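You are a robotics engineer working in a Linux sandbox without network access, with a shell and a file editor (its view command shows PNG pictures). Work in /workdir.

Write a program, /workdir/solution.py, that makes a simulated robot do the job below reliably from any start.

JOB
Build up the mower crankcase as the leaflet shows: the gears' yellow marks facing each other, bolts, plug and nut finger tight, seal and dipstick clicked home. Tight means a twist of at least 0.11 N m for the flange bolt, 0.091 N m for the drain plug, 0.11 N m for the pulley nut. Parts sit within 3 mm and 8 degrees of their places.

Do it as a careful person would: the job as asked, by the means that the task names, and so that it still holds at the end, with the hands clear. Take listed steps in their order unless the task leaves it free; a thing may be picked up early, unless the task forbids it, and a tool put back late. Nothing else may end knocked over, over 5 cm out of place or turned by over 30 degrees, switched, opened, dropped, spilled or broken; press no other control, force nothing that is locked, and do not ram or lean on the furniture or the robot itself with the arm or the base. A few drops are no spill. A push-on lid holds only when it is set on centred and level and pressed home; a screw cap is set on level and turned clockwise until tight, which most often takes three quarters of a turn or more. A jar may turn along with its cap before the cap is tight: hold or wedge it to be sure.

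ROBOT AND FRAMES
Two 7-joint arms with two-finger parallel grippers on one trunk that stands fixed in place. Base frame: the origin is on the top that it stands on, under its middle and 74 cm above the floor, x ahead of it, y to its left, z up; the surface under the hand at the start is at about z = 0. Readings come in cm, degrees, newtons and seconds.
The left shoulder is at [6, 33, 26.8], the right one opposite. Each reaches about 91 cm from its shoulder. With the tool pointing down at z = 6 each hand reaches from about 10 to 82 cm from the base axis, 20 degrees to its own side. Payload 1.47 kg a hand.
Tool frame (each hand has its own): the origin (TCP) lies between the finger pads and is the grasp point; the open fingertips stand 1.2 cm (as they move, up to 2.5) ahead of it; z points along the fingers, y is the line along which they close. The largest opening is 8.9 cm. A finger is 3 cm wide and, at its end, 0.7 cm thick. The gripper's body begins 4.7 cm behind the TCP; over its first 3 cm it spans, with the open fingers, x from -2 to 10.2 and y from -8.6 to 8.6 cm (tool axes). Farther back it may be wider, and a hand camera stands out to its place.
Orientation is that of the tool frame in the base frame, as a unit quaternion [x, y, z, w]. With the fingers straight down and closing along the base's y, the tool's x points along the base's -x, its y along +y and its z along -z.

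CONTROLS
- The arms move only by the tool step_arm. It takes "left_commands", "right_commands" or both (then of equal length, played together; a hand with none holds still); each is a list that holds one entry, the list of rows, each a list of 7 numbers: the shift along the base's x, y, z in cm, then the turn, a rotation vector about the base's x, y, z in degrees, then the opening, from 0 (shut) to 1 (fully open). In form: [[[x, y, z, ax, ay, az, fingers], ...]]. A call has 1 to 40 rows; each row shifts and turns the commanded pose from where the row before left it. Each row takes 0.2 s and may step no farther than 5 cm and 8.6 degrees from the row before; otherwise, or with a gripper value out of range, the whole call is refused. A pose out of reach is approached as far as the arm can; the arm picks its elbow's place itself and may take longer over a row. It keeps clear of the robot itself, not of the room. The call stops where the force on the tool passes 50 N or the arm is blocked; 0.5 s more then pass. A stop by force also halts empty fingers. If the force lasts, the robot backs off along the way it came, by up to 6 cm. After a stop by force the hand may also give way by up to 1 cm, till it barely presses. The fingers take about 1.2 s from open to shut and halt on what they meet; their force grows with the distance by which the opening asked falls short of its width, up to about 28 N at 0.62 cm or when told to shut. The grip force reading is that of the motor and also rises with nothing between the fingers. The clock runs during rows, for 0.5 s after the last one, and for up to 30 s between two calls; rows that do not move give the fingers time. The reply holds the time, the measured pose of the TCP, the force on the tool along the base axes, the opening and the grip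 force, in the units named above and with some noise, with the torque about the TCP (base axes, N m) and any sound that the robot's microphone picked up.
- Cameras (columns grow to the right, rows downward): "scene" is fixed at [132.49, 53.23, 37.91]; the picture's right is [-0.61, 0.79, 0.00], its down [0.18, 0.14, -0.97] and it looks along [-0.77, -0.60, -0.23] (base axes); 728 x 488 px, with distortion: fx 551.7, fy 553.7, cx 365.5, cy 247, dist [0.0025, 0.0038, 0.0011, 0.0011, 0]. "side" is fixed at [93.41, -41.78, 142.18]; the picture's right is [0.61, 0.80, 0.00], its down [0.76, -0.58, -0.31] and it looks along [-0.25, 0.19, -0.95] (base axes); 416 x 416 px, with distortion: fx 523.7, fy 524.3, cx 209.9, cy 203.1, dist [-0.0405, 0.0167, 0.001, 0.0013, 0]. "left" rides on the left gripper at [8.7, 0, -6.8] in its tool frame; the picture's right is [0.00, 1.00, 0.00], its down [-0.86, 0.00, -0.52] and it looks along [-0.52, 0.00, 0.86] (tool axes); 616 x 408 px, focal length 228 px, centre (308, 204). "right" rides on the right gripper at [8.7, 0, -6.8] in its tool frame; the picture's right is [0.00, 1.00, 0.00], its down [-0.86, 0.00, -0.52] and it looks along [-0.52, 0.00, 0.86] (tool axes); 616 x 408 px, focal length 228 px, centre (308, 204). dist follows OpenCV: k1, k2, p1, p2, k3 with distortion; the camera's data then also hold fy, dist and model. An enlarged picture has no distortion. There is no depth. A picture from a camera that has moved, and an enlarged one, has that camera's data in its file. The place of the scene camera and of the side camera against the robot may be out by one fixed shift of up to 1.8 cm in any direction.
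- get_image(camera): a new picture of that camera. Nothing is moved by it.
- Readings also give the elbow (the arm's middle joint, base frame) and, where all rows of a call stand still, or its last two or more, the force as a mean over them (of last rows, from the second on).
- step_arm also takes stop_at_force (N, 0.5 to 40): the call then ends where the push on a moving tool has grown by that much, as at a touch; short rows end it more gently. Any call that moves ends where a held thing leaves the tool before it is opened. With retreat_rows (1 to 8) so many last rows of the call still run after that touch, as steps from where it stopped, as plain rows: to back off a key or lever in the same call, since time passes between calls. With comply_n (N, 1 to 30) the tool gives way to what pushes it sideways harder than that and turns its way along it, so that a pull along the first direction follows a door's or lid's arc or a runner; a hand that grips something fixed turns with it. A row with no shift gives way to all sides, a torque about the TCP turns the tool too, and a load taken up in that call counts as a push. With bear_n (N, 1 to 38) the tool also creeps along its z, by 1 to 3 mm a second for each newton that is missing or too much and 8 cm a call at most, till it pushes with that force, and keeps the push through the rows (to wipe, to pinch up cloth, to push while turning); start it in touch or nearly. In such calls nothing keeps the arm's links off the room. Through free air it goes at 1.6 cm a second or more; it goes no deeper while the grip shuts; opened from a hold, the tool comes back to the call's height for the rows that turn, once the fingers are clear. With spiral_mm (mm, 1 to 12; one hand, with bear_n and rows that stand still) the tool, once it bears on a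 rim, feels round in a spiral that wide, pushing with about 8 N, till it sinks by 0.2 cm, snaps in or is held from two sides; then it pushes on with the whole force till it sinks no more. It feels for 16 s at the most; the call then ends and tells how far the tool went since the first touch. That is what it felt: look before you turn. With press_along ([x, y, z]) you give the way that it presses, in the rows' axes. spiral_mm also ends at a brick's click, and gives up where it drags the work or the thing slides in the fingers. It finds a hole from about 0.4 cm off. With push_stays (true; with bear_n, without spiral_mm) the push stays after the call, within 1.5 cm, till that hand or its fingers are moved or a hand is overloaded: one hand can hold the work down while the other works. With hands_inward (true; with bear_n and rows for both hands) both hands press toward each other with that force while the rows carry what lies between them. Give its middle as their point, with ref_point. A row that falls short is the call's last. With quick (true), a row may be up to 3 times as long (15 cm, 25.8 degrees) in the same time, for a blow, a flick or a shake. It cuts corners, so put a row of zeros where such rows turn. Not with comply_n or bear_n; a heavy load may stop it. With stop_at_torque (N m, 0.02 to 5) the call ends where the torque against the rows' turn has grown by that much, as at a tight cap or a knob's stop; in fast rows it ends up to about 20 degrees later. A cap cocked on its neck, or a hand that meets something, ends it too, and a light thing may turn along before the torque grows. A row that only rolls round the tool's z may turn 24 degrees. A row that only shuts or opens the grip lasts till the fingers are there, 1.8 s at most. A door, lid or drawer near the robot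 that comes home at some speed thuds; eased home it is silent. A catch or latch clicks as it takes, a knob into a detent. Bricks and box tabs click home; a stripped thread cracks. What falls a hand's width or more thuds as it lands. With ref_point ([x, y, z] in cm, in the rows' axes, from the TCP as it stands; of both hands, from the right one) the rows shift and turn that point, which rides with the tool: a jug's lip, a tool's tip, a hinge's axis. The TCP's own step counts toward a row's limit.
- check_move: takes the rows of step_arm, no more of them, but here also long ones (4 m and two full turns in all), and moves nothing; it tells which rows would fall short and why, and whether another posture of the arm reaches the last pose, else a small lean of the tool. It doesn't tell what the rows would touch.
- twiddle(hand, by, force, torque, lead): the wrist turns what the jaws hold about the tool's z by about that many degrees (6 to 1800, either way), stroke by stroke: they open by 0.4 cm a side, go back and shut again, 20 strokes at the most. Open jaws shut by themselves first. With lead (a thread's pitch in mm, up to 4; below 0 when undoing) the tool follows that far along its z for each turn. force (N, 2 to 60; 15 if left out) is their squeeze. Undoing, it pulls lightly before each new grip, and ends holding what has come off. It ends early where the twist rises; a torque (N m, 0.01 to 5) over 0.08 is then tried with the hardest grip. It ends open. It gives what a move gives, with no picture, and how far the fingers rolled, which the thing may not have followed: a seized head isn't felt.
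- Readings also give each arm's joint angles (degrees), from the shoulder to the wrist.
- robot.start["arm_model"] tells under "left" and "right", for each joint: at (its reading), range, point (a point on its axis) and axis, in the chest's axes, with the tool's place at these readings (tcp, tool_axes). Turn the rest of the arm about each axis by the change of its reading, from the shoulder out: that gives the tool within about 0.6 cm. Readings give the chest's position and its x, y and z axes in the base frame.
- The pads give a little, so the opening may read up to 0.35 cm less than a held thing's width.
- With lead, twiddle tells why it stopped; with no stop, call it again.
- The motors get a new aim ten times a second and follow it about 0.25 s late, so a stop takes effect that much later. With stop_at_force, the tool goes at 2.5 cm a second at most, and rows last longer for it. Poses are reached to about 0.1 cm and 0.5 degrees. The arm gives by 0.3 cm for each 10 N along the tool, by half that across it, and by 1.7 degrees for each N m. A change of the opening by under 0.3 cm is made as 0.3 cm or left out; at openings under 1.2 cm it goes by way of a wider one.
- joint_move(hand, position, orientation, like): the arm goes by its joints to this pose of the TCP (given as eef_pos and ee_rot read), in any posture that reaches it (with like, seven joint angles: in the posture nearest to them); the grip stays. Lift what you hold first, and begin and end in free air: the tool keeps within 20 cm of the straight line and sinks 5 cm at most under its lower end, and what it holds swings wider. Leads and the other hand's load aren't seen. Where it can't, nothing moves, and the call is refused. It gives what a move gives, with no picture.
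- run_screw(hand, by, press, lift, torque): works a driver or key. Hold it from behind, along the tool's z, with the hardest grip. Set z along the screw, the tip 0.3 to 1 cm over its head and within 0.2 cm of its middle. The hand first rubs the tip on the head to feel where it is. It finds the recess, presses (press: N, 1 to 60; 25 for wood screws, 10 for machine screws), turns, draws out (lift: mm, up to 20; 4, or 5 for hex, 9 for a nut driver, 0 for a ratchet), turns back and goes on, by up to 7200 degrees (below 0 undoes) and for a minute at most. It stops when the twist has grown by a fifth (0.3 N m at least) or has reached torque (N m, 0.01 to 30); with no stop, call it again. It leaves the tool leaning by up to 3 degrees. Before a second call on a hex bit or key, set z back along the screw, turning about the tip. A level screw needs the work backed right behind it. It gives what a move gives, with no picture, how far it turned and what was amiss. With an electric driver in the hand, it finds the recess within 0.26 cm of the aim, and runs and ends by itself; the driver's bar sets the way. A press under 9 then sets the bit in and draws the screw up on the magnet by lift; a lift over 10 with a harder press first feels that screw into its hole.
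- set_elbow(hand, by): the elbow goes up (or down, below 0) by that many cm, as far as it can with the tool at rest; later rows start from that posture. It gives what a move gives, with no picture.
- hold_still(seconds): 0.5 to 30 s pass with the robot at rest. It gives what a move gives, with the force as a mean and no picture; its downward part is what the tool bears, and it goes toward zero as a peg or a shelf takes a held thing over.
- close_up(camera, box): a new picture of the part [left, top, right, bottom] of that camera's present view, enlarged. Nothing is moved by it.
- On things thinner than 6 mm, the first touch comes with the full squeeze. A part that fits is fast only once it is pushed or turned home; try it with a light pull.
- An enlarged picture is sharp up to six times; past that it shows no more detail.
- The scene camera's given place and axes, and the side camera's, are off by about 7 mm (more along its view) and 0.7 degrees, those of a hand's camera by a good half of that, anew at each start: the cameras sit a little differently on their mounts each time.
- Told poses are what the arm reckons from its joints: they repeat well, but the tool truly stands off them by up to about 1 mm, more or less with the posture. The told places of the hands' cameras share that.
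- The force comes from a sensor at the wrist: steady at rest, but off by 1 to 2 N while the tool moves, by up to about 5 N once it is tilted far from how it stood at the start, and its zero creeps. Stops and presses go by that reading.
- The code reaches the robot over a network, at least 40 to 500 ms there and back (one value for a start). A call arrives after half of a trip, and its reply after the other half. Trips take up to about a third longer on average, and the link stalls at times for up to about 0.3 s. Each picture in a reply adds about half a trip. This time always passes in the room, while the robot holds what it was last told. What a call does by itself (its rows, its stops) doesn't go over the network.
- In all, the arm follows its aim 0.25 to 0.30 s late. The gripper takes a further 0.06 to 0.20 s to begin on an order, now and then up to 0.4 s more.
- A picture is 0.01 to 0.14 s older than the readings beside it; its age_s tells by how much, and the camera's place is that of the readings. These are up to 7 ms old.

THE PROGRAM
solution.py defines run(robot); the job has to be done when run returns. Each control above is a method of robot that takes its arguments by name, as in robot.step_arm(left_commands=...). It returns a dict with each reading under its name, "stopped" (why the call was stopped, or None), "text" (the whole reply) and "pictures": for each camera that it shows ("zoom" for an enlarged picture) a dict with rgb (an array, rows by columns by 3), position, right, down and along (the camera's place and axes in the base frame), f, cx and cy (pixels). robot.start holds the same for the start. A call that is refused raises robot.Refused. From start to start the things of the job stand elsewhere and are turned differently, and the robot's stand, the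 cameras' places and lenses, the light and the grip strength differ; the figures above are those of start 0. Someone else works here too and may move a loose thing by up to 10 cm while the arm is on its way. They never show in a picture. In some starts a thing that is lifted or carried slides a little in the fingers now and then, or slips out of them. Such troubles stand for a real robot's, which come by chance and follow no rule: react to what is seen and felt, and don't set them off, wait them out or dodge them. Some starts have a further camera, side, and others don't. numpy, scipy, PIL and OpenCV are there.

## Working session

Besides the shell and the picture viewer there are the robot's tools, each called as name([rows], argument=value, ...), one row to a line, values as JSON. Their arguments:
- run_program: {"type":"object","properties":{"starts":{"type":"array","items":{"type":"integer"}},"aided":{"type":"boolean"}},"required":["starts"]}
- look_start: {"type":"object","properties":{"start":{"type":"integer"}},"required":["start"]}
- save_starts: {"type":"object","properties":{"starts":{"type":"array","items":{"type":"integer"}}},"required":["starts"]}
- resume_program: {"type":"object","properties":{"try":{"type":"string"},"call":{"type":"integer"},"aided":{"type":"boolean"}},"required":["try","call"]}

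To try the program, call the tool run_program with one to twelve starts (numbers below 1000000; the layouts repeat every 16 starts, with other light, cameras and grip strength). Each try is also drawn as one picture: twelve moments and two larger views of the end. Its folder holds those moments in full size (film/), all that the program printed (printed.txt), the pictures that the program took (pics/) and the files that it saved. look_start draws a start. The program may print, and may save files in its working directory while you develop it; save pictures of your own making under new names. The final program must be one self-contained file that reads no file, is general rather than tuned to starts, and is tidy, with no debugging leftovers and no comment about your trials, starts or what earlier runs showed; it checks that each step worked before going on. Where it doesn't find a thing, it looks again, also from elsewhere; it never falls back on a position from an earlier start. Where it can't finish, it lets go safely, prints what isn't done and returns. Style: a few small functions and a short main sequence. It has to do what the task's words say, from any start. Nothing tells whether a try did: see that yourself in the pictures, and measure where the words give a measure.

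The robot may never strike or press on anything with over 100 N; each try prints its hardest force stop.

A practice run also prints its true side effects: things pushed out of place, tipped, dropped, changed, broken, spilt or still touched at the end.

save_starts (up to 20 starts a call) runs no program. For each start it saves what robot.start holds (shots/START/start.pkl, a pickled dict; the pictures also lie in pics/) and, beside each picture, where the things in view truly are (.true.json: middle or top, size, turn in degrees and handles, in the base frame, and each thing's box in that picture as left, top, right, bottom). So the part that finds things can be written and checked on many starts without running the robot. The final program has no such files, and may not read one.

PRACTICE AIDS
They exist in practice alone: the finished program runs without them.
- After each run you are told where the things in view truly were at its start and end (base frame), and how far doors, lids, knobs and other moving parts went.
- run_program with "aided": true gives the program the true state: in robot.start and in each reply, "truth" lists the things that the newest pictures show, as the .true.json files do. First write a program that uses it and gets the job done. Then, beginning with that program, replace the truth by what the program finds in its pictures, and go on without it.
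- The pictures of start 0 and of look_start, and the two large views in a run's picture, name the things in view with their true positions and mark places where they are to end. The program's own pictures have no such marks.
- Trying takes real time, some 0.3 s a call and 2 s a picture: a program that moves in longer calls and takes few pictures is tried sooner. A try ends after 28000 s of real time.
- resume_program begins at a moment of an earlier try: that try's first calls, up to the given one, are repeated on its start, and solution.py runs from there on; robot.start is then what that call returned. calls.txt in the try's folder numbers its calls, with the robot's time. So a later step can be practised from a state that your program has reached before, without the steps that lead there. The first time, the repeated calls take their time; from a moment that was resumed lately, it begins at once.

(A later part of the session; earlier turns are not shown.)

```bash
cd /workdir && wc -l src/*.py && cat src/a_geometry.py src/e_hand.py
```

```text
    76 src/a_geometry.py
   228 src/b_vision.py
   158 src/c_models.py
   269 src/d_search.py
   319 src/e_hand.py
   199 src/f_bench.py
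   116 src/g_grasps.py
   265 src/h_handling.py
    78 src/i_gasket.py
   232 src/j_building.py
    94 src/z_main.py
  2034 total
"""Builds up the mower crankcase as the leaflet shows.

Every part is found with the hand cameras by fitting a model of its edges, picked with a grasp that
is checked against a height map, measured again in the hand, put in and inspected.
Lengths are in cm, angles in degrees, forces in N. Poses are 4x4 matrices.
"""
import contextlib
import copy
import functools
import itertools

import cv2
import numpy as np
from scipy import ndimage, optimize
from scipy.spatial.transform import Rotation

X, Y, Z = np.eye(3)
RANDOM = np.random.default_rng(0)


# ---------------------------------------------------------------- poses

def shift(x=0.0, y=0.0, z=0.0):
    pose = np.eye(4)
    pose[:3, 3] = x, y, z
    return pose


def turn(axis, degrees=1.0):
    pose = np.eye(4)
    pose[:3, :3] = cv2.Rodrigues(np.radians(degrees) * np.asarray(axis, float))[0]
    return pose


def frame(position, axes):
    pose = shift(*position)
    pose[:3, :3] = axes
    return pose


def nudge(pose, step):
    """The pose shifted by step[:3] and turned about its own origin by step[3:], in the outer axes."""
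    return frame(pose[:3, 3] + step[:3], turn(step[3:])[:3, :3] @ pose[:3, :3])


def offset(start, end):
    """The step for which nudge(start, step) is end."""
    spin = Rotation.from_matrix(end[:3, :3] @ start[:3, :3].T).as_rotvec()
    return np.r_[end[:3, 3] - start[:3, 3], np.degrees(spin)]


def carry(pose, points):
    return np.asarray(points) @ pose[:3, :3].T + pose[:3, 3]


def norm(vectors):
    return np.linalg.norm(vectors, axis=-1)


def unit(vectors):
    return vectors / (norm(vectors)[..., None] + 1e-12)


def heading(vector):
    return np.degrees(np.arctan2(vector[1], vector[0]))


def tilt(pose):
    return np.degrees(np.arccos(np.clip(pose[2, 2], -1, 1)))


def wrap(angle, period=360.0):
    return (angle + period / 2) % period - period / 2


inv = np.linalg.inv


# ---------------------------------------------------------------- hands and the room they need

FULL_GAP = 8.88


class Failure(Exception):
    """A step did not work; the message tells what was seen or felt."""


class Slip(Failure):
    """A part has left the fingers on its way."""


class Refusal(Failure):
    """The robot has refused a call."""


class OutOfSight(Failure):
    """No camera can be brought to see a place."""


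def fingertip(gap):
    """How far the fingertips stand ahead of the TCP at this opening."""
    return 5.5 * np.sqrt(1 - ((gap - 1.79) / 11) ** 2) - 3.0


def skin(x, y, z, spacing):
    """Points on the faces of the box with these ranges."""
    axes = [np.linspace(low, high, int(np.ceil(abs(high - low) / spacing)) + 1) for low, high in (x, y, z)]
    grid = np.stack(np.meshgrid(*axes, indexing='ij'), -1)
    outer = np.ones(grid.shape[:3], bool)
    outer[1:-1, 1:-1, 1:-1] = False
    return grid[outer]


PAD = np.vstack([skin((-1.25, 1.25), (0, 0.7), (-0.3, 0), 0.3), skin((-1.55, 1.55), (0, 0.7), (-3.9, -0.3), 0.35)])
FINGER = [PAD, skin((-0.9, 0.9), (0.7, 1.15), (-3.9, -0.9), 0.5), skin((-1.5, 1.5), (0.1, 1.7), (-5.2, -3.9), 0.6),
          skin((-1.5, 1.5), (0.1, 3.4), (-6.0, -5.2), 0.7), skin((-1.0, 1.0), (0.1, 4.4), (-8.0, -6.0), 0.8)]
BODY = np.vstack([skin((-2.3, 3.6), (-5.3, 5.3), (-8, -4.6), 0.8), skin((-6, 5), (-5.3, 5.3), (-28, -7.8), 1.5),
                  skin((7.5, 12), (-2.6, 2.6), (-11, -5.8), 1.0)])


def fingers(gap):
    """The pieces of both fingers, as points in the tool's frame."""
    return [(piece + [0, gap / 2, fingertip(gap)]) * [1, side, 1] for side in (1, -1) for piece in FINGER]


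def gripper(*gaps):
    return np.vstack([BODY, *(piece for gap in gaps for piece in fingers(gap))])


class Relief:
    """Height of whatever stands at each spot round the case."""
    CELL, CORNER = 0.1, np.array([-45, -75])

    def __init__(self, case):
        self.to_case = inv(case)
        x, y = np.mgrid[:800, :1500] * self.CELL + self.CORNER[:, None, None]
        self.height = np.clip((LEAFLET_FRONT + 1 - case[0, 3] - x) * 2.5, 0, 30) * (np.abs(y + case[1, 3]) < 28)
        self.height = self.height.astype('f4')
        for box in FITTINGS + CASE_BOXES[2:3]:
            self.add(box_corners(*box))
        self.add(rounded_box(5.42, 8.77, 2.87, RIM))
        self.add(rounded_box(4.7, 8.05, 2.15, 6.0), replace=True)
        self.add(box_corners(-3, CRANK[1], 2, 0.7, 7.0))
        for centre, steps in [*[(hole, [(1.1, RIM)]) for hole in BOLT_HOLES + DOWEL_HOLES],
                              (CRANK, [(3.2, 7.0), *CRANK_STEPS]), (GOVERNOR_PIN, [(0.8, 7.6), (0.3, 10.25)])]:
            for radius, top in steps:
                self.add(ring(radius, top, *centre))

    def add(self, points, replace=False):
        """Raises the convex hull of the points (in the case's frame) to the highest of them."""
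        cells = np.int32((points[:, 1::-1] - self.CORNER[::-1]) / self.CELL + 0.5)
        (left, top), (right, bottom) = cells.min(0).clip(0), cells.max(0).clip(0) + 1
        height = self.height[top:bottom, left:right]
        inside = cv2.fillConvexPoly(np.zeros(height.shape, 'u1'), cv2.convexHull(cells - np.int32([left, top])), 1) > 0
        height[inside] = np.maximum(height[inside] * (not replace), points[:, 2].max())

    def with_parts(self, things):
        """A copy in which these things stand too."""
        relief = copy.copy(self)
        relief.height = self.height.copy()
        for thing in things:
            for piece in thing.part.pieces:
                relief.add(carry(self.to_case @ thing.pose, piece))
        return relief

    def above(self, points):
        """How high each of the points (in the base frame) is above what stands there."""
        x, y, z = np.moveaxis(carry(self.to_case, points) - [*self.CORNER, 0], -1, 0)
        return z - self.height[np.int32(x / self.CELL + 0.5).clip(0, 799), np.int32(y / self.CELL + 0.5).clip(0, 1499)]

    def clearance(self, pose, points):
        return self.above(carry(pose, points)).min()

    def leeway(self, pose, points):
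        """How far, up to 0.8, the points at this pose may stray sideways and stay clear; below 0 if they touch."""
        free, points = -1, carry(pose, points)
        for reach in (0, 0.1, 0.2, 0.35, 0.55, 0.8):
            if any(self.above(points + reach * way).min() < 0.05 for way in (X, Y, -X, -Y)):
                break
            free = reach
        return free

    def hidden(self, thing, eye):
        """The share of the thing's upper half that cannot be seen from eye."""
        tops = thing.points[thing.points[:, 2] > thing.middle[2]][::3]
        return (self.above(np.linspace(tops, eye[None], 60)[3:]) < 0).any(0).mean()

    def grown(self, margin):
        """A copy in which everything is wider by this margin, or narrower if it is below 0."""
        relief, kernel = copy.copy(self), np.ones((2 * round(abs(margin) / self.CELL) + 1,) * 2)
        relief.height = (cv2.dilate if margin > 0 else cv2.erode)(self.height, kernel)
        return relief


def downward(position, yaw, pitch=0.0):
    """Tool pose with the fingers down; at yaw 0 the camera is on the robot's side."""
    return shift(*position) @ turn(Z, yaw) @ turn(Y, 180 + pitch)


def strides(start, goal, pace):
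    """Equal rows, of pace cm at most, that lead from one pose to the other."""
    step = offset(start, goal)
    count = int(max(norm(step[:3]) / pace, norm(step[3:]) / 8)) + 1
    return [step / count] * count


class Hand:
    """One arm with its gripper and camera."""

    def __init__(self, robot, name, readings):
        self.robot, self.name, self.readings = robot, name, readings
        self.side = 1 if name == 'left' else -1
        self.model = {key: np.array(value) for key, value in robot.start['arm_model'][name].items()}
        self.aim, self.opening = self.pose, FULL_GAP
        self.camera, self.case, self.wood = CAMERA, None, None
        self.load, self.source, self.snapped = None, None, False

    @property
    def pose(self):
        return frame(self.reading('eef_pos'), Rotation.from_quat(self.reading('ee_rot')).as_matrix())

    @property
    def gap(self):
        return float(self.reading('finger_gap'))

    @property
    def held(self):
        """The pose of the held part."""
        return self.pose @ self.load.pose

    def outward(self, point):
        """The level direction from the shoulder to a point."""
        return unit((point - self.model['point'][0]) * [1, 1, 0])

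    def reading(self, key):
        return np.array(self.readings[f'{self.name}_{key}'])

    def call(self, control, **arguments):
        try:
            reply = getattr(self.robot, control)(**arguments)
        except self.robot.Refused as refusal:
            raise Refusal(refusal) from refusal
        self.readings.update(reply)
        self.snapped |= 'snap' in reply['text']
        if self.load and 'left the tool' in (reply['stopped'] or ''):
            name, self.load, self.aim = self.load.part.name, None, self.pose
            raise Slip(f'the {name} slipped out of the fingers')
        return reply

    def forward(self, joints):
        """The tool's pose, and a point and the axis of each joint, at these joint angles."""
        chain, points, axes = shift(*self.robot.start['chest position']), [], []
        for point, axis, angle in zip(self.model['point'], self.model['axis'], joints - self.model['at']):
            points.append(carry(chain, point))
            axes.append(chain[:3, :3] @ axis)
            spin = turn(unit(axis), angle)
            chain = chain @ shift(*(point - spin[:3, :3] @ point)) @ spin
        return chain @ frame(self.model['tcp'], self.model['tool_axes'].T), np.array(points), np.array(axes)

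    def joints_for(self, pose):
        """Joint angles that reach the pose with the elbow high and off the leaflet, or None."""
        bearing = heading(pose[:2, 3] - 20 * pose[:2, 2] - self.model['point'][0, :2])
        joints = np.array([-self.side * bearing, 20, 0, 85, 0, 75, 0])
        joints[6] = self.side * wrap(heading(self.forward(joints)[0][:3, 1]) - heading(pose[:3, 1])) * -1
        for _ in range(25):
            reached, points, axes = self.forward(joints)
            error = offset(reached, pose) * [1, 1, 1, 0.35, 0.35, 0.35]
            if np.abs(error).max() < 0.03:
                joints[6] = wrap(joints[6])
                fits = joints[1] < (58.5 if joints[0] > -8 else 75) and joints[3] > 28 and abs(joints[6]) < 168
                return joints if fits and -90 < joints[5] < 170 and abs(joints[4]) < 165 else None
            slopes = np.vstack([np.cross(axes, reached[:3, 3] - points).T, 20 * axes.T]) * [1, 1, 0, 1, 1, 1, 1]
            step = np.degrees(slopes.T @ np.linalg.solve(slopes @ slopes.T + np.eye(6), error))
            joints = joints + step / max(1, np.abs(step).max() / 25)
        return None

    def points(self):
        """The gripper and what it holds, as points in the tool's frame."""
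        return np.vstack([gripper(self.gap), *([self.load.points] if self.load else [])])

    def rows(self, rows, **options):
        """Plays rows of shifts and turns; tells why the call stopped, if it did."""
        for first in range(0, len(rows), 40):
            commands = [[*map(float, row), float(self.opening / FULL_GAP)] for row in rows[first:first + 40]]
            stopped = self.call('step_arm', **{f'{self.name}_commands': [commands]}, **options)['stopped']
            if stopped or 'bear_n' in options:
                self.aim = self.pose
                return stopped
            for row in commands:
                self.aim = nudge(self.aim, row[:6])
        return None

    def move(self, goal, pace=4.0, rest=1, **options):
        """Straight to the goal, pace cm a row; tells why the call stopped, if it did."""
        return self.rows(strides(self.aim, goal, pace) + [np.zeros(6)] * rest, **options)

    def go(self, goal, pace=4.0, rest=1):
        stopped = self.move(goal, pace, rest)
        if 'left the tool' in (stopped or ''):
            stopped = self.move(goal, pace, rest)
        if stopped:
            raise Failure(f'the {self.name} arm stopped: {stopped}')

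    def feel(self, goal, pace=0.45, force=6):
        """Slowly to the goal or to the first touch; tells how far from the goal it ended."""
        self.aim = self.pose
        self.move(goal, pace, stop_at_force=force)
        return norm(offset(self.pose, goal)[:3])

    def sink(self, distance, force=6):
        """Straight down by this far, or until it pushes with this force."""
        self.feel(shift(z=-distance) @ self.pose, 0.2, force)

    def push(self, distance, force):
        """Down by this far with up to this force, allowing for the arm, which gives way upwards and outwards."""
        outward, self.aim = self.outward(self.pose[:3, 3]), self.pose
        legs = distance * Z + force * (0.03 * Z + 0.007 * outward), force * (0.04 * Z + 0.014 * outward)
        rows = [row for leg in legs for row in strides(shift(*leg), shift(), 0.15)]
        self.rows(rows + [np.zeros(6)], **({'stop_at_force': force} if force <= 40 else {}))

    def rise(self, distance, pace=1.5):
        self.go(shift(z=distance) @ self.aim, pace, rest=0)

    def twist(self, degrees):
        """Turns the held part about its own axis."""
        self.go(self.aim @ self.load.pose @ turn(Z, degrees) @ inv(self.load.pose))

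    def grip(self, opening):
        self.opening = float(np.clip(opening, 0, FULL_GAP))
        if self.rows([np.zeros(6)]):
            self.rows([np.zeros(6)])

    def back_off(self, distance):
        self.go(self.aim @ shift(z=-distance), 1.5, rest=0)

    def swing(self, goal, joints):
        """To the goal by the joints or, where that is refused, straight."""
        quaternion = Rotation.from_matrix(goal[:3, :3]).as_quat()
        try:
            stopped = self.call('joint_move', hand=self.name, position=goal[:3, 3].tolist(),
                                orientation=quaternion.tolist(), like=joints.tolist())['stopped']
            self.aim = self.pose if stopped else goal
        except Refusal:
            stopped = self.move(goal, rest=0)
        if stopped:
            raise Failure(f'the {self.name} arm stopped: {stopped}')

    def raised(self, pose, level, relief):
        """The pose lifted to this level, aslant if it is else out of reach, and the joints for it; or None."""
        for slant in (0, 0.3, 0.6):
            step = max(level - pose[2, 3], 0) * (Z - slant * self.outward(pose[:3, 3]))
            joints = self.joints_for(shift(*step) @ pose)
            way = (shift(*share * step) @ pose for share in np.linspace(0, 1, 12) if slant)
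            if joints is not None and all(relief.clearance(at, self.points()) > 0 for at in way):
                return shift(*step) @ pose, joints
        return None

    def travel(self, goal, relief):
        """To the goal through free air: up as far as needed, across, and down."""
        points, now, relief = self.points(), self.aim, relief.grown(0.8)
        ends = [(now, self.reading('joint angles')), (goal, self.joints_for(goal))]
        for level in np.arange(min(now[2, 3], goal[2, 3]), 45, 2.0) if ends[1][1] is not None else ():
            ends = [self.raised(pose, level, relief) or last for pose, last in zip((now, goal), ends)]
            (start, first), (end, last) = ends
            sweep = np.abs(last - first).max()
            postures = np.linspace(first, last, int(sweep / 110) + 2)
            stops = [start, *(self.forward(joints)[0] for joints in postures[1:-1]), end]
            arcs = (self.forward(joints)[0] for joints in np.linspace(first, last, 40))
            chords = (nudge(a, share * offset(a, b))
                      for a, b in zip(stops, stops[1:]) for share in np.linspace(0, 1, 20))
            if all(relief.clearance(pose, points) > 1.0 for pose in itertools.chain(arcs, chords)):
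                if start[2, 3] > now[2, 3] + 0.05:
                    self.go(start, rest=0)
                for stop, joints in zip(stops[1:], postures[1:]):
                    self.swing(stop, joints) if sweep > 20 else self.go(stop, rest=0)
                return self.go(goal)
        raise Failure(f'the {self.name} arm finds no free way')

    def look(self, points=None, margin=0.6):
        """A picture from this hand, enlarged round the points (base frame) if any are given."""
        pose = self.pose @ self.camera
        if points is None:
            view = View(self.call('get_image', camera=self.name)['pictures'][self.name], pose)
        else:
            whole = self.robot.start['pictures'][self.name]
            local, size = carry(inv(pose), points), np.array(whole['rgb'].shape[1::-1])
            pixels = [whole['cx'], whole['cy']] + whole['f'] * local[:, :2] / local[:, 2:].clip(1)
            half = np.maximum(np.ptp(pixels, axis=0) / 2 + margin * whole['f'] / local[:, 2].min(), size / 12)
            middle = np.clip((pixels.min(0) + pixels.max(0)) / 2, size / 12, size * 11 / 12)
            box = np.int32(np.clip([middle - half, middle + half], 0, size)).ravel().tolist()
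            view = View(self.call('close_up', camera=self.name, box=box)['pictures']['zoom'], pose)
        for piece in fingers(self.gap):
            view.blind |= view.silhouette(carry(self.pose, piece), 2)
        view.wood, view.case = self.wood, self.case
        return view
```

```bash
cd /workdir && cat src/f_bench.py
```

```text
# ---------------------------------------------------------------- the bench

class Bench:
    """Both hands, the case, the parts that lie about and those that are built in."""

    def __init__(self, robot):
        readings = dict(robot.start)
        self.hands = [Hand(robot, name, readings) for name in ('left', 'right')]
        self.case, self.loose, self.built, self.tried = shift(50), [], [], []
        self.ground, self.tiles, self.before = Relief(self.case), [], None

    @property
    def holder(self):
        """The hand that holds a part, if any."""
        return next((hand for hand in self.hands if hand.load), None)

    def relief(self, without=None):
        return self.ground.with_parts(thing for thing in self.loose + self.built if thing is not without)

    def setbacks(self, pose):
        """What it costs to reach again for a place where a grasp has failed."""
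        return 1.5 * sum(norm(pose[:3, 3] - other[:3, 3]) < 1 and np.vdot(pose[:3, :3], other[:3, :3]) > 2.88
                         for other in self.tried)

    def other(self, hand):
        return self.hands[hand is self.hands[0]]

    def park(self, hand):
        if hand.aim[1, 3] * hand.side < 47 or hand.aim[2, 3] < 25:
            hand.travel(downward((44, 48 * hand.side, 30), 180), self.relief())

    def bring(self, hand, goal):
        """Takes the hand to the goal after the other one has made room."""
        self.park(self.other(hand))
        relief = self.relief()
        for stop in self.detour(hand, goal, relief) if hand.load and hand.load.part.radius < 4 else ():
            hand.travel(stop, relief)
        hand.travel(goal, relief)

    def detour(self, hand, goal, relief):
        """Poses on the way to the goal that keep a held part off the places where a fall would be worst."""
        start, end = (carry(inv(self.case) @ pose, hand.load.middle)[:2] for pose in (hand.aim, goal))
        corners = list(itertools.product((-9, 9), (-13, 13)))
        gates = [(-9, end[1]), (9, end[1]), (end[0], -13), (end[0], 13)]
        poses = {place: shift(*self.case[:3, :3] @ [*(place - end), 2]) @ goal for place in corners + gates}
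        toll = {place: 1 + 3 * strain(hand, pose) + 99 * (relief.clearance(pose, hand.points()) < 1.5)
                for place, pose in poses.items()}
        pitfalls = PITFALLS[any(thing.part is COVER for thing in self.built):]

        def cost(way):
            line = dotted([start, *way, end], 0.5)[:, :2]
            risk = sum(weight * (np.abs(line - box[:2]) < box[2:]).all(1).sum() for *box, weight in pitfalls)
            return risk + 0.06 * len(line) + sum(map(toll.get, way))
        ways = [(), *((place,) for place in poses), *itertools.product(corners, gates)]
        return [poses[place] for place in min(ways, key=cost)]

    def sight(self, hand, place):
        """The case's pose as it shows round this place from where the hand now stands."""
        top = ([Thing(Part('case', '', CASE, pieces=[CASE.marks[:, :3]]), self.case)]
               + [thing for thing in self.built if thing.part in (GASKET, COVER)])[-1]
        near = carry(top.pose, top.part.shape.marks[:, :3])
        view = hand.look(near[np.argsort(norm((near - place)[:, :2]))[:len(near) // 3]], 0.3)
        if hand.load:
            view.blind |= view.silhouette(carry(hand.pose, hand.load.points), 3)
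        expected = hand.case @ inv(self.case) @ top.pose
        seen, score = fit(top.part.shape, expected, [view], (.1, .1, .02, 0, 0, .1), shift(*place))
        return seen @ inv(expected) @ hand.case if score > 0.4 else hand.case

    def get_bearings(self):
        """Finds the case and, on it, how each camera really sits on its hand."""
        for hand in self.hands:
            for x, y, z in ((44, 5, 32), (41, -3, 35), (47, 10, 30)):
                self.bring(hand, downward((x, y * hand.side, z), 180, 15))
                view = hand.look(box_corners(50, 0, 12, 24, 0) + RIM * Z)
                case = scan(CASE, [shift(50) @ turn(Z, yaw) for yaw in range(-12, 13, 3)], view, 16, 0.3)[0]
                views = [(hand.pose, view)]
                for place, yaw in (((0, 0, 24), 90), ((0, 0, 24), 270), ((-3, 20 * hand.side, 28), 180)):
                    self.bring(hand, downward(carry(case, place), yaw))
                    views.append((hand.pose, hand.look(carry(case, CASE.marks[:, :3]), 1.5)))
                camera, case, error = calibrate(views, case)
                if error < 1.5:
                    break
            else:
                raise Failure('the crankcase was not found')
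            hand.camera, hand.case, self.case, self.ground = camera, case, case, Relief(case)

    def survey(self, stray=0.0):
        """Looks the whole board over, from this far off the usual places, and notes where the loose parts lie."""
        views, board = [], carry(self.case, np.mgrid[-15:16, -40:41, 1:2].reshape(3, -1).T)
        for hand in sorted(self.hands, key=lambda hand: abs(hand.aim[1, 3])):
            tiles = []
            for x, y in ((11, 11), (-8, 11), (-8, 35), (10, 35)):
                middle = carry(self.case, (x + stray, (y + stray) * hand.side, 0))
                self.bring(hand, downward(middle + (-7, 0, 32), 180, 15))
                tiles.append(hand.look(box_corners(*middle[:2], 12, 15, 0), 0))
            wood = [view.sample(tints(view), view.project(board[view.shows(board)])[None])[0] for view in tiles]
            for view in tiles:
                view.wood = hand.wood = np.median(np.vstack(wood), 0)
            views += tiles
        wanted = [part for part in KIT if sum(thing.part is part for thing in self.built) < part.count]
        found = inventory(views, self.case, wanted, [] if stray else self.tiles)
        self.loose, self.tiles = [thing for thing in self.loose if thing.on_case] + found, self.tiles or views

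    def overview(self, hand):
        """A picture of the whole case, always from the same place."""
        hand.grip(2)
        self.bring(hand, downward(carry(self.case, (-8, 0, 30)), 180, 15))
        return hand.look(carry(self.case, box_corners(-2.5, 0, 10, 10, 0) + RIM * Z))

    def memorise(self):
        """Keeps a picture of the case as it is now."""
        hand = min(self.hands, key=lambda hand: abs(hand.aim[1, 3]))
        self.before = hand, self.overview(hand)

    def fallen(self, part):
        """What has turned up on the case since it was memorised, taken to be this part, or None."""
        hand, before = self.before
        view = self.overview(hand)
        within = np.any([view.silhouette(carry(self.case, box_corners(*box))) for box in CASE_BOXES], 0)
        changed, scale = np.float32(changes(before, view, RIM) & within), view.f / (view.pose[2, 3] - RIM)
        dense = changed * (cv2.GaussianBlur(changed, (0, 0), 0.2 * scale) > 0.6)
        middle = cv2.minMaxLoc(cv2.GaussianBlur(dense, (0, 0), 0.2 * min(part.shape.size, 10) * scale))[3]
        top = max([RIM, *(thing.span[1] for thing in self.built)])
        sight = np.array([view.ray(middle, z) for z in np.arange(top, 5, -0.1)])
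        hits = sight[self.ground.with_parts(self.built).above(sight) < 0]
        if len(hits) and dense.sum() > 0.15 * part.radius * scale ** 2:
            return Thing(part, shift(*hits[0]), float(part in SMALL))
        return None

    def viewpoints(self, thing):
        """A hand and two poses for it, from which its camera sees the thing from above and aslant."""
        relief, around, heights = self.relief(), self.relief(thing), np.arange(6, 25, 2) + 1.5 * thing.part.radius
        for limit, height, hiding, lean in itertools.product((0.5, 9), heights, (0.1, 0.4), (0, 15)):
            for hand in sorted(self.hands, key=lambda hand: -hand.side * thing.middle[1]):
                now, points = heading(-hand.aim[:3, 0]), gripper(hand.gap)
                leaning = shift(*thing.middle) @ turn(np.cross(hand.outward(thing.middle), Z), lean)
                for yaw in sorted(range(0, 360, 30), key=lambda yaw: abs(wrap(yaw - now))):
                    aslant = leaning @ downward(height * Z, yaw)
                    poses = [aslant @ turn(Y, 10) @ shift(-8), aslant]
                    if all(around.hidden(thing, (pose @ hand.camera)[:3, 3]) < hiding
                           and relief.clearance(pose, points) > 2 and strain(hand, pose) < limit for pose in poses):
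                        return hand, poses
        raise OutOfSight(f'no hand gets near the {thing.part.name}')

    def regard(self, thing, margin):
        """Two close views of the thing, and the hand that took them."""
        hand, poses = self.viewpoints(thing)
        views = []
        for pose in poses:
            self.bring(hand, pose)
            views.append(hand.look(thing.points, margin))
        return hand, views

    def inspect(self, thing):
        """Replaces a loose thing by what a close look from two sides shows round it; gives what is at its place."""
        try:
            hand, views = self.regard(thing, 2.5)
        except OutOfSight:
            return None
        finally:
            self.loose.remove(thing)
        masks = free_colours(views[0], self.case, [other for other in self.loose if other.part not in SMALL])
        seen = [found for part in (SMALL if thing.part in SMALL else [thing.part]) if not thing.on_case
                for found in candidates(part, views, masks[part.colour], hand.case, thing.pose)]
        if thing.on_case or thing.part.fell and thing.part in LARGE and all(found.score < 0.5 for found in seen):
            seen += [found for found in hunt(thing, views) if found.score > 0.45]
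        away = {found: norm((found.middle - thing.middle)[:2]) for found in seen}
        seen.sort(key=lambda found: 0.03 * away[found] + 0.05 * (tilt(found.pose) > 150) - found.score)
        kept = [found for found in seen if away[found] < 2.5 and found.score > 0.33][:1]
        for found in seen if thing.part in SMALL and not thing.on_case else ():
            if found.score > 0.45 and not any(found.overlaps(other) or found.gap_to(other) < 0.5 for other in kept):
                kept.append(found)
        for found in kept:
            level(found, views)
        self.loose = [other for other in self.loose if not any(map(other.same, kept))] + kept
        return kept[0] if kept and away[kept[0]] < 2.5 else None

    def promise(self, thing):
        """How much is to be hoped from going for this thing next."""
        return thing.score - 0.5 * sum(norm(pose[:3, 3] - thing.middle) < 5 for pose in self.tried)

    def find(self, part):
        """A loose part of this kind, freshly seen, with its neighbours known."""
        for stray in (-3, 1.5, 0):
            for _ in range(12):
                likely = [thing for thing in self.loose if (part in SMALL if thing.vague else thing.part is part)]
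                found = likely and self.inspect(max(likely, key=self.promise))
                if found and found.part is part:
                    for other in [other for other in self.loose if other.crowds(found)]:
                        if other in self.loose:
                            self.inspect(other)
                    return min((thing for thing in self.loose if thing.part is part and not thing.vague),
                               key=lambda thing: norm(thing.middle - found.middle))
            part.tumble()
            self.survey(stray)
            self.loose += filter(None, [self.fallen(part)])
        raise Failure(f'the {part.name} is nowhere to be seen')
```

```bash
cd /workdir && cat src/g_grasps.py
```

```text
# ---------------------------------------------------------------- grasps

class Grasp:
    """Where the tool stands in a part's frame, the width that it closes on, and how poor a hold that is."""

    def __init__(self, tool, width, cost=0.0):
        self.tool, self.width, self.cost = tool, width, cost


ROUND, FLATS = range(0, 360, 15), range(0, 360, 60)
# From above: the width, the lowest and the highest place for the fingertips, and the tool's yaws.
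HANDLES = {
    CRANK_GEAR: (2.9, 1.1, 1.3, ROUND), CAMSHAFT: (1.4, 4.2, 4.8, ROUND), SPOOL: (1.24, 0.5, 1.0, ROUND),
    GOVERNOR_GEAR: (3.9, 0.25, 0.5, np.arange(0, 360, 22.5)), THRUST_WASHER: (3.4, -0.3, 0, ROUND),
    BEARING: (4.0, 0.6, 0.75, ROUND), DOWEL: (1.0, 1.5, 1.8, ROUND), COVER: (4.4, 2.0, 2.3, (0, 180)),
    BOLT: (1.3, 2.9, 3.05, FLATS), SEAL: (3.2, 0.4, 0.55, ROUND), DIPSTICK: (2.0, 4.5, 5.0, ROUND),
    PLUG: (1.6, 1.25, 1.5, FLATS), PULLEY: (5.4, 0.15, 1.3, ROUND), PULLEY_WASHER: (2.96, -0.2, 0, ROUND),
    NUT: (1.64, 0.3, 0.55, FLATS)}
# By the lower end, which leaves the top to the other hand: the width and how far up the pads may come.
STEMS = {BOLT: (0.76, 2.45), DOWEL: (1.0, 1.2), DIPSTICK: (0.4, 3.25), PLUG: (0.94, 0.78), SPOOL: (1.8, 0.7),
         CRANK_GEAR: (3.9, 0.75), CAMSHAFT: (1.4, 2.2), GOVERNOR_GEAR: (3.9, 0.75)}


def top_grasps(part):
    width, lowest, highest, yaws = HANDLES[part]
    for yaw, share in itertools.product(yaws, (0, 0.5, 1)):
        tips = lowest + share * (highest - lowest)
        yield Grasp(downward((*(CRANK if part is COVER else (0, 0)), tips + fingertip(width)), yaw), width, 0.6 * share)


def stem_grasps(thing):
    """Grasps by the lower end of a part that lies on its side, with its top away from the camera, or on its head."""
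    width, station = STEMS[thing.part]
    for flip in [np.eye(4)] + [thing.part.flip] * (thing.part is DOWEL):
        pose = thing.pose @ flip
        lean = tilt(pose)
        for yaw in HANDLES[thing.part][3] if lean > 132 else ():
            yield Grasp(flip @ turn(Z, yaw) @ shift(z=station - fingertip(width)), width)
        for angle, roll, depth in itertools.product({max(lean, 72), 72, 81, 90, 100, 110}, (0, -10, 10, -22, 22),
                                                    (0.8, 0.6, 0.45, 0.3, 0.2)):
            margin = 1.55 + thing.part.radius * abs(np.tan(np.radians(angle - 90)))
            if abs(angle - lean) < 35 and angle < 115:
                tool = downward((0, 0, station), heading(-pose[2, :2]) + roll, -angle)
                yield Grasp(flip @ tool @ shift(margin, 0, depth - fingertip(width)), width,
                            0.01 * (abs(angle - 90) + abs(roll)) + 0.005 * abs(angle - lean) + 0.25 / depth)


def pinch(thing, tool):
    """The grasp that pads with their tips at this pose would get on two spots that face each other, or None."""
    within = inv(tool) @ thing.pose
    local = carry(within, thing.part.points)
    held = local[(np.abs(local[:, 0]) < 1.55) & (local[:, 2] < 0.35)]
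    if len(held) < 10:
        return None
    one, other = (held[side * held[:, 1] > (side * held[:, 1]).max() - 0.04].mean(0) for side in (1, -1))
    (x, y, z), (dx, width, dz) = (one + other) / 2, one - other
    lever, skew = norm((thing.middle - carry(tool, (x, y, z)))[:2]), np.hypot(dx, dz) / (width + 1e-6)
    if not (skew < 0.3 and 0.3 < width < 7.7 and abs(x) < 1.1 and z < -0.17 and lever < 1.8):
        return None
    cost = 0.01 * (180 - tilt(tool)) + 0.2 * (abs(x) + lever) - 0.15 / z + 3 * skew
    return Grasp(inv(within) @ shift(0, y, -fingertip(width)), width, cost)


def loose_grasps(thing):
    """Any grasps from above that are good enough to lay a part elsewhere; a lying pin is taken across or endwise."""
    lying, (lowest, top) = thing.part in PINS and 45 < tilt(thing.pose) < 135, thing.span
    heights = np.arange(lowest + 0.13, top - 0.4, 0.25)[-6:]
    for yaw, roll, pitch in itertools.product(range(0, 360, 90 if lying else 15),
                                              (0, -12, 12, -24, 24) if lying else (0,), (0, -12, 12, -24, 24)):
        track = shift(*thing.middle[:2]) @ turn(Z, heading(thing.pose[:3, 2]) + yaw)
        tool = turn(Y, 180 + pitch) @ turn(X, roll)
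        for slide, height in itertools.product(np.arange(-2.8, 2.9, 0.4), heights):
            grasp = pinch(thing, track @ shift(slide, 0, height + 1.25 * np.abs(tool[2, :2]).sum()) @ tool)
            if grasp:
                yield grasp


def strain(hand, pose):
    """How awkward it is for the arm to stand here and a little higher; infinite if it cannot."""
    joints = hand.joints_for(pose)
    if joints is None or hand.joints_for(shift(z=5) @ pose) is None:
        return np.inf
    sunk = max(joints[1] - 44 - 0.25 * max(joints[0], 20), 0) * (joints[0] > 0)
    return 0.02 * max(joints[1] - 45, 0) + 0.12 * sunk + 0.002 * abs(joints[6]) + 0.02 * max(abs(joints[6]) - 150, 0)


def pick_options(bench, thing, grasps):
    """The grasps that have room round the thing, each with a hand and an opening, the best first."""
    relief, options = bench.relief(thing), []
    for grasp in grasps:
        pose = shift(z=0.2 * (thing.part.height < 0.35)) @ thing.pose @ grasp.tool
        for spare in (1.4, 0.9, 0.5):
            room = relief.leeway(pose, gripper(grasp.width + spare, grasp.width)) if tilt(pose) > 130 else -1
            if room >= 0:
                cost = grasp.cost + 0.12 / (min(room, spare / 2) + 0.04) + bench.setbacks(pose)
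                options.append((cost, grasp, min(grasp.width + spare, FULL_GAP)))
    best = {}
    for cost, grasp, opening in sorted(options, key=lambda option: option[0]):
        best.setdefault(grasp, (cost, opening))
    options = [(cost + strain(hand, thing.pose @ grasp.tool), hand, grasp, opening)
               for grasp, (cost, opening) in itertools.islice(best.items(), 80) for hand in bench.hands]
    return sorted((option for option in options if option[0] < np.inf), key=lambda option: option[0])


def placing(bench, hand, seat, grasp):
    """The best way for this hand to seat a part held so: its cost, the part's pose, and how far it has to drop."""
    relief, points, options = bench.relief().grown(0.1), gripper(grasp.width + 0.6, grasp.width), []
    for pose in seat.poses(hand.case):
        tool = pose @ grasp.tool
        drop = max(0.1 - relief.clearance(tool, points), 0)
        if drop < seat.drop:
            room = relief.leeway(shift(z=drop) @ tool, points)
            options.append((drop + 0.1 / (room + 0.1) + strain(hand, shift(z=drop) @ tool), pose, drop))
    return min(options, key=lambda option: option[0], default=(np.inf, None, 0))
```

```bash
cd /workdir && cat src/h_handling.py
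```

```text
# ---------------------------------------------------------------- picking, passing on, laying down

def measure(hand):
    """Finds how the held part now lies in the fingers."""
    part, tool = hand.load.part, hand.pose
    view = hand.look(carry(tool, hand.load.points), 0.9)
    pose, pads = hand.held, tool @ shift(z=fingertip(hand.gap) - 0.4)
    if part.period == 60:
        pose = orient(part, fit(part.shape, pose, [view], (.1, .05, .15, 1, 3, 3), pads)[0], [view])
    near = fit(part.shape, pose, [view], (.08, .05, .15, 1.5, 3, 3), pads)
    far = fit(part.shape, pose, [view], (.25, .1, .5, 4, 10, 6), pads, searches=2)
    pose, score = far if far[1] > near[1] + 0.04 else near
    if score < 0.3:
        raise Failure(f'the {part.name} is not seen in the fingers')
    hand.load = Thing(part, inv(tool) @ (orient(part, pose, [view]) if part.flat else pose), score)


def close_on(hand, thing, width):
    """Shuts the fingers; the rubber seal is only pinched, so that it stays round."""
    hand.grip(width - 0.4 if thing.part is SEAL else 0)
    gap = hand.gap
    if not max(0.85 * width - 0.35, 0.08) < gap < 1.17 * width + 0.3:
        hand.grip(gap + 1)
        raise Failure(f'the fingers closed to {gap:.2f} cm on the {thing.part.name}')
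    hand.load, hand.source = Thing(thing.part, inv(hand.pose) @ thing.pose), thing.pose


def release(hand, spare=0.7):
    hand.load = None
    hand.grip(hand.gap + spare)


def confirm(hand, thing):
    """A last look at a thing that is about to be taken; it may have been moved."""
    view = hand.look(thing.points, 1.2)
    pose, score = fit(thing.part.shape, thing.pose, [view], (.12, .12, .03, .5, .5, 1.5))
    if score < 0.35 or norm(offset(thing.pose, pose)[:3]) > 0.5:
        raise Failure(f'the {thing.part.name} is not where it was seen')
    thing.pose = pose


def reach_for(hand, thing, grasp):
    if hand.feel(thing.pose @ grasp.tool) > 0.25:
        raise Failure(f'the fingers met something on the way to the {thing.part.name}')


def pick(bench, thing, hand, grasp, opening):
    """Takes a loose thing and lifts it; the try counts as a setback until the thing is seen in the fingers."""
    bench.tried.append(thing.pose @ grasp.tool)
    hand.grip(opening)
    bench.bring(hand, thing.pose @ grasp.tool @ shift(z=-3.5))
    if bench.relief(thing).hidden(thing, (hand.pose @ hand.camera)[:3, 3]) < 0.35:
        confirm(hand, thing)
    reach_for(hand, thing, grasp)
    close_on(hand, thing, grasp.width)
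    bench.loose = [other for other in bench.loose
                   if other is not thing and (other.part is not thing.part or thing.part.count > 1)]
    hand.go(shift(z=4) @ hand.aim, 0.8)
    measure(hand)
    bench.tried.pop()
    return hand


def taking(giver, part, outward):
    """The best grasp by the top, the camera outward, on a part that the giver holds by its stem."""
    def cost(grasp):
        x, y, z = carry(inv(giver) @ part.pose @ grasp.tool, np.vstack(fingers(grasp.width)[::len(FINGER)])).T
        room = np.max([abs(x) - 1.55, STEMS[part.part][0] / 2 - abs(y), z - 2.5], 0).min()
        return grasp.cost + 10 * (max(0.25 - room, 0) + (room < 0)) - 5 * (part.pose @ grasp.tool)[:3, 0] @ outward
    return min(top_grasps(part.part), key=cost)


def meeting(bench, giver, taker):
    """Where to pass a part held by its stem, both hands leaning alike: the giver's pose and the taker's outside."""
    relief, lean = bench.relief().grown(1), (180 - tilt(giver.load.pose)) / 2
    outward = turn(X, taker.side * -lean)[:3, 1] * taker.side
    leaning = turn(X, -giver.side * lean) @ downward((0, 0, 0), -90 * giver.side)
    for y, z, x in itertools.product((20, 26, -20, -26), (9, 12, 15, 18, 22, 27, 32), (0, -5, 5)):
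        pose = shift(*carry(bench.case, (x, y * giver.side, z))) @ leaning
        part = Thing(giver.load.part, pose @ giver.load.pose)
        stand = part.pose @ taking(pose, part, outward).tool
        if all(relief.clearance(at, gripper(3)) > 2 and strain(hand, at) < 0.7
               for hand, at in ((giver, pose), (taker, stand), (taker, stand @ shift(z=-10)))):
            return pose, outward
    raise Failure('the hands find no place to meet')


def pass_on(bench, giver):
    """The other hand takes the part by its top; gives that hand."""
    taker, part = bench.other(giver), giver.load.part
    if part is DOWEL and giver.load.pose[0, 2] > 0.5:
        giver.load.pose = giver.load.pose @ part.flip
    pose, outward = meeting(bench, giver, taker)
    bench.bring(giver, pose)
    thing = Thing(part, giver.held)
    grasp = taking(giver.pose, thing, outward)
    taker.grip(grasp.width + 2)
    taker.travel(thing.pose @ grasp.tool @ shift(z=-10), bench.relief())
    measure(giver)
    thing.pose = taker.case @ inv(giver.case) @ giver.held
    taker.go(thing.pose @ grasp.tool @ shift(z=-3), 2)
    view, pads = taker.look(thing.points, 1.2), taker.case @ inv(giver.case) @ giver.pose
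    for piece in fingers(giver.gap)[::len(FINGER)]:
        view.blind |= view.silhouette(carry(pads, piece), 2) & ~view.silhouette(thing.points[-len(thing.points) // 2:])
    for spread in ((.15, .15, .15, 1, 3, 1), (.1, .1, .1, 2, 2, 2)):
        about = frame(thing.middle, pads[:3, :3])
        thing.pose = fit(part.shape, orient(part, thing.pose, [view]), [view], spread, about)[0]
    grasp = taking(pads, thing, outward)
    taker.go(thing.pose @ grasp.tool @ shift(z=-2), 1, rest=0)
    reach_for(taker, thing, grasp)
    close_on(taker, thing, grasp.width)
    taker.source = giver.source
    release(giver, 1.8)
    giver.back_off(9)
    taker.back_off(3)
    measure(taker)
    return taker


LEANS = [downward((0, 0, 0), 0, pitch) @ turn(X, roll) for pitch, roll in
         [(0, 0), (20, 0), (-20, 0), (35, 0), (-35, 0), (50, 0), (-50, 0), (66, 0), (0, 40), (0, -40)]]


def slant(pose):
    """How far a part is from lying flat, either way up."""
    return min(tilt(pose), 180 - tilt(pose))


def resting_place(bench, hand):
    """A tool pose that lays the held part where both hands reach it, else where it came from.

    It is to stand upright if it can, else to lie with its top towards the robot.
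    """
    part, relief, points, ways = hand.load.part, bench.relief().grown(1), hand.points(), []
    lies = part in PINS and (tilt(hand.load.pose) < 160 or part in (BOLT, DIPSTICK, PLUG))
    for yaw, lean in itertools.product(range(0, 360, 30), LEANS):
        tool = turn(Z, yaw) @ lean
        pose = tool @ hand.load.pose
        cost = 180 - tilt(tool) + 0.2 * abs(wrap(heading(pose[:3, 2]) - 180)) if lies else slant(pose)
        step = [*-carry(pose, part.middle)[:2], BOARD + 0.03 - carry(tool, points)[:, 2].min()]
        fall = step[2] + carry(pose, part.points)[:, 2].min() - BOARD
        ways.append((cost + 10 * fall + 0.1 * abs(wrap(yaw - 180)), shift(*step) @ tool))
    around = np.vstack([ring(share * (part.shape.size / 2 + 0.5), BOARD)[::10] for share in (0.3, 0.65, 1)])
    spots = [carry(bench.case, (x, y * side, 0)) * [1, 1, 0]
             for x in np.arange(-10, 11, 2.5) for y in np.arange(17, 38, 2.5) for side in (1, -1)]
    spots.sort(key=lambda spot: 9 * (abs(relief.above(around + spot)) > 0.1).sum() + norm(spot - 47 * X)
               + 0.4 * abs(spot[1] - hand.aim[1, 3]))
    for (_, tool), spot in itertools.product(sorted(ways, key=lambda way: way[0]), spots[:25]):
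        pose = shift(*spot) @ tool
        if relief.clearance(pose, points) > 0 and strain(hand, pose) < 0.8 and part is not COVER:
            return pose
    return hand.source @ inv(hand.load.pose)


def lay_down(bench, hand):
    pose = resting_place(bench, hand)
    bench.bring(hand, shift(z=2) @ pose)
    hand.feel(shift(z=-0.2) @ pose, 0.25)
    thing = Thing(hand.load.part, hand.held)
    release(hand, 1.5)
    thing.pose = shift(z=-bench.relief().above(thing.points).min()) @ thing.pose
    bench.loose.append(thing)
    hand.rise(5)


def stances(bench, thing):
    """Poses of the shut fingers just behind a thing, each with the way to push and how far off its middle that is."""
    lowest, top = thing.span
    leaning = np.cross(Z, unit((thing.middle - bench.case[:3, 3]) * [1, 1, 0]))
    for angle, yaw, lean, height, aside in itertools.product(
            range(0, 360, 15), range(0, 360, 90), (0, 15, 30), {lowest, max(lowest, BOARD)}, (0, -0.7, 0.7, -1.4, 1.4)):
        track = shift(*thing.middle[:2]) @ turn(Z, angle)
        tool = turn(Z, -angle) @ turn(leaning, lean) @ downward((0, 0, 0), angle + yaw)
        tips = carry(tool, np.vstack(fingers(0)))
        bottom = tips[:, 2].min()
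        step = np.array([0, aside - tips[tips[:, 2] < bottom + 0.9, 1].mean(), height + 0.2 - bottom])
        tips, points = (tips + step)[tips[:, 2] + step[2] < top], carry(inv(track), thing.points)
        left, right = np.percentile(tips[:, 1], (0, 100)) if len(tips) else (0, 0)
        outside = np.abs(points[:, 1] - (left + right) / 2) - (right - left) / 2
        if (points[outside < -0.3, 2] > height + 0.5).any():
            step[0] = points[outside < 0.3, 0].min() - tips[:, 0].max() - 0.35
            yield track @ shift(*step) @ tool, track[:3, 0], max(left, -right, 0)


def shoves(bench, thing, grasps):
    """Ways to push a thing, but off nothing, to where more of the grasps have room: cost, hand, start and end."""
    relief, shut, middle, options = bench.relief(thing), gripper(0), thing.middle, []
    narrow, wide = relief.grown(-0.3), relief.grown(0.2)
    tries = np.array([carry(shift(*middle) @ turn(Z, RANDOM.normal(0, 20)) @ shift(*-middle) @ thing.pose @ grasp.tool,
                            gripper(grasp.width + 0.7)[::5]) for grasp in RANDOM.choice(grasps, 300)])

    @functools.cache
    def chance(x, y):
        return np.sqrt((wide.above(tries + (x, y, 0)).min(1) > 0).mean())

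    for start, way, lever in stances(bench, thing):
        room, ends = relief.leeway(start, shut), []
        for far in np.arange(0, 5.1, 0.5) if room >= 0 else ():
            end, ahead = shift(*(far + 0.35) * way) @ start, middle + (far + 0.8) * way
            if (relief.clearance(end, shut) < 0.05 or narrow.above(thing.points + far * way).min() < -0.3
                    or way[0] > 0.01 and (not on_board(bench.case, ahead) or thing.on_case)):
                break
            ends.append((0.1 * far - 12 * chance(*np.round(2 * far * way[:2]) / 2), end))
        if ends[2:]:
            cost, end = min(ends[2:], key=lambda option: option[0])
            cost += 12 * chance(0, 0) + lever + 0.12 / (room + 0.04) + 0.01 * (180 - tilt(start))
            options.append((cost + bench.setbacks(start), start, end))
    return [(cost + max(strain(hand, start), strain(hand, end)), hand, start, end)
            for cost, start, end in sorted(options, key=lambda option: option[0])[:60] for hand in bench.hands]


def shove(bench, thing, hand, start, end):
    bench.tried.append(start)
    hand.grip(0)
    bench.bring(hand, shift(z=3) @ start)
    if hand.feel(start) < 0.25:
        hand.feel(end, 0.25)
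        thing.pose = shift(*0.7 * (hand.pose - start)[:3, 3] * [1, 1, 0]) @ thing.pose
    hand.rise(4)


def hand_over(bench, *how):
    return pass_on(bench, pick(bench, *how))


def lay_aside(bench, *how):
    lay_down(bench, pick(bench, *how))


def ways_to_get(bench, seat, thing):
    """What can be done next to get the thing to its seat, as cost, action and arguments; detours only if need be."""
    part, ways = thing.part, []
    if tilt(thing.pose) < 48:
        options = pick_options(bench, thing, top_grasps(part))[:160 // len(seat.yaws)]
        ways = [(cost + placing(bench, hand, seat, grasp)[0] - 2.5, pick, thing, hand, grasp, opening)
                for cost, hand, grasp, opening in options]
    elif part in STEMS:
        takers = [hand for hand in bench.hands
                  if any(placing(bench, hand, seat, grasp)[0] < np.inf for grasp in list(top_grasps(part))[::12])]
        ways = [(cost, hand_over, thing, hand, *how) for cost, hand, *how
                in pick_options(bench, thing, stem_grasps(thing)) if bench.other(hand) in takers]
    grasps = list(loose_grasps(thing)) if all(way[0] > 2.5 for way in ways) else []
    for grasp in grasps if part not in PINS else ():
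        grasp.cost += 0.03 * min(slant(lean @ inv(grasp.tool)) for lean in LEANS)
    ways += [(cost + 1.5, lay_aside, thing, *how) for cost, *how in pick_options(bench, thing, grasps)]
    if all(way[0] > 4.5 for way in ways):
        ways += [(cost + 3.5, lay_aside, other, *how) for other in bench.loose if other.crowds(thing)
                 for cost, *how in pick_options(bench, other, loose_grasps(other))]
        if grasps and part is not COVER:
            ways += [(cost + 5.5, shove, thing, *how) for cost, *how in shoves(bench, thing, grasps)]
    return ways


def fetch(bench, seat):
    """Picks a part for the seat; gives the hand that holds it by its top, or None if things had to be moved first."""
    thing = bench.find(seat.part)
    if thing.part in REVERSIBLE and tilt(thing.pose) > 90:
        thing.pose = thing.pose @ thing.part.flip
    cost, action, *how = min(ways_to_get(bench, seat, thing), key=lambda way: way[0], default=(np.inf, None))
    if cost == np.inf:
        bench.tried.append(thing.pose)
        raise Failure(f'the fingers have no room at the {thing.part.name}')
    return action(bench, *how)
```

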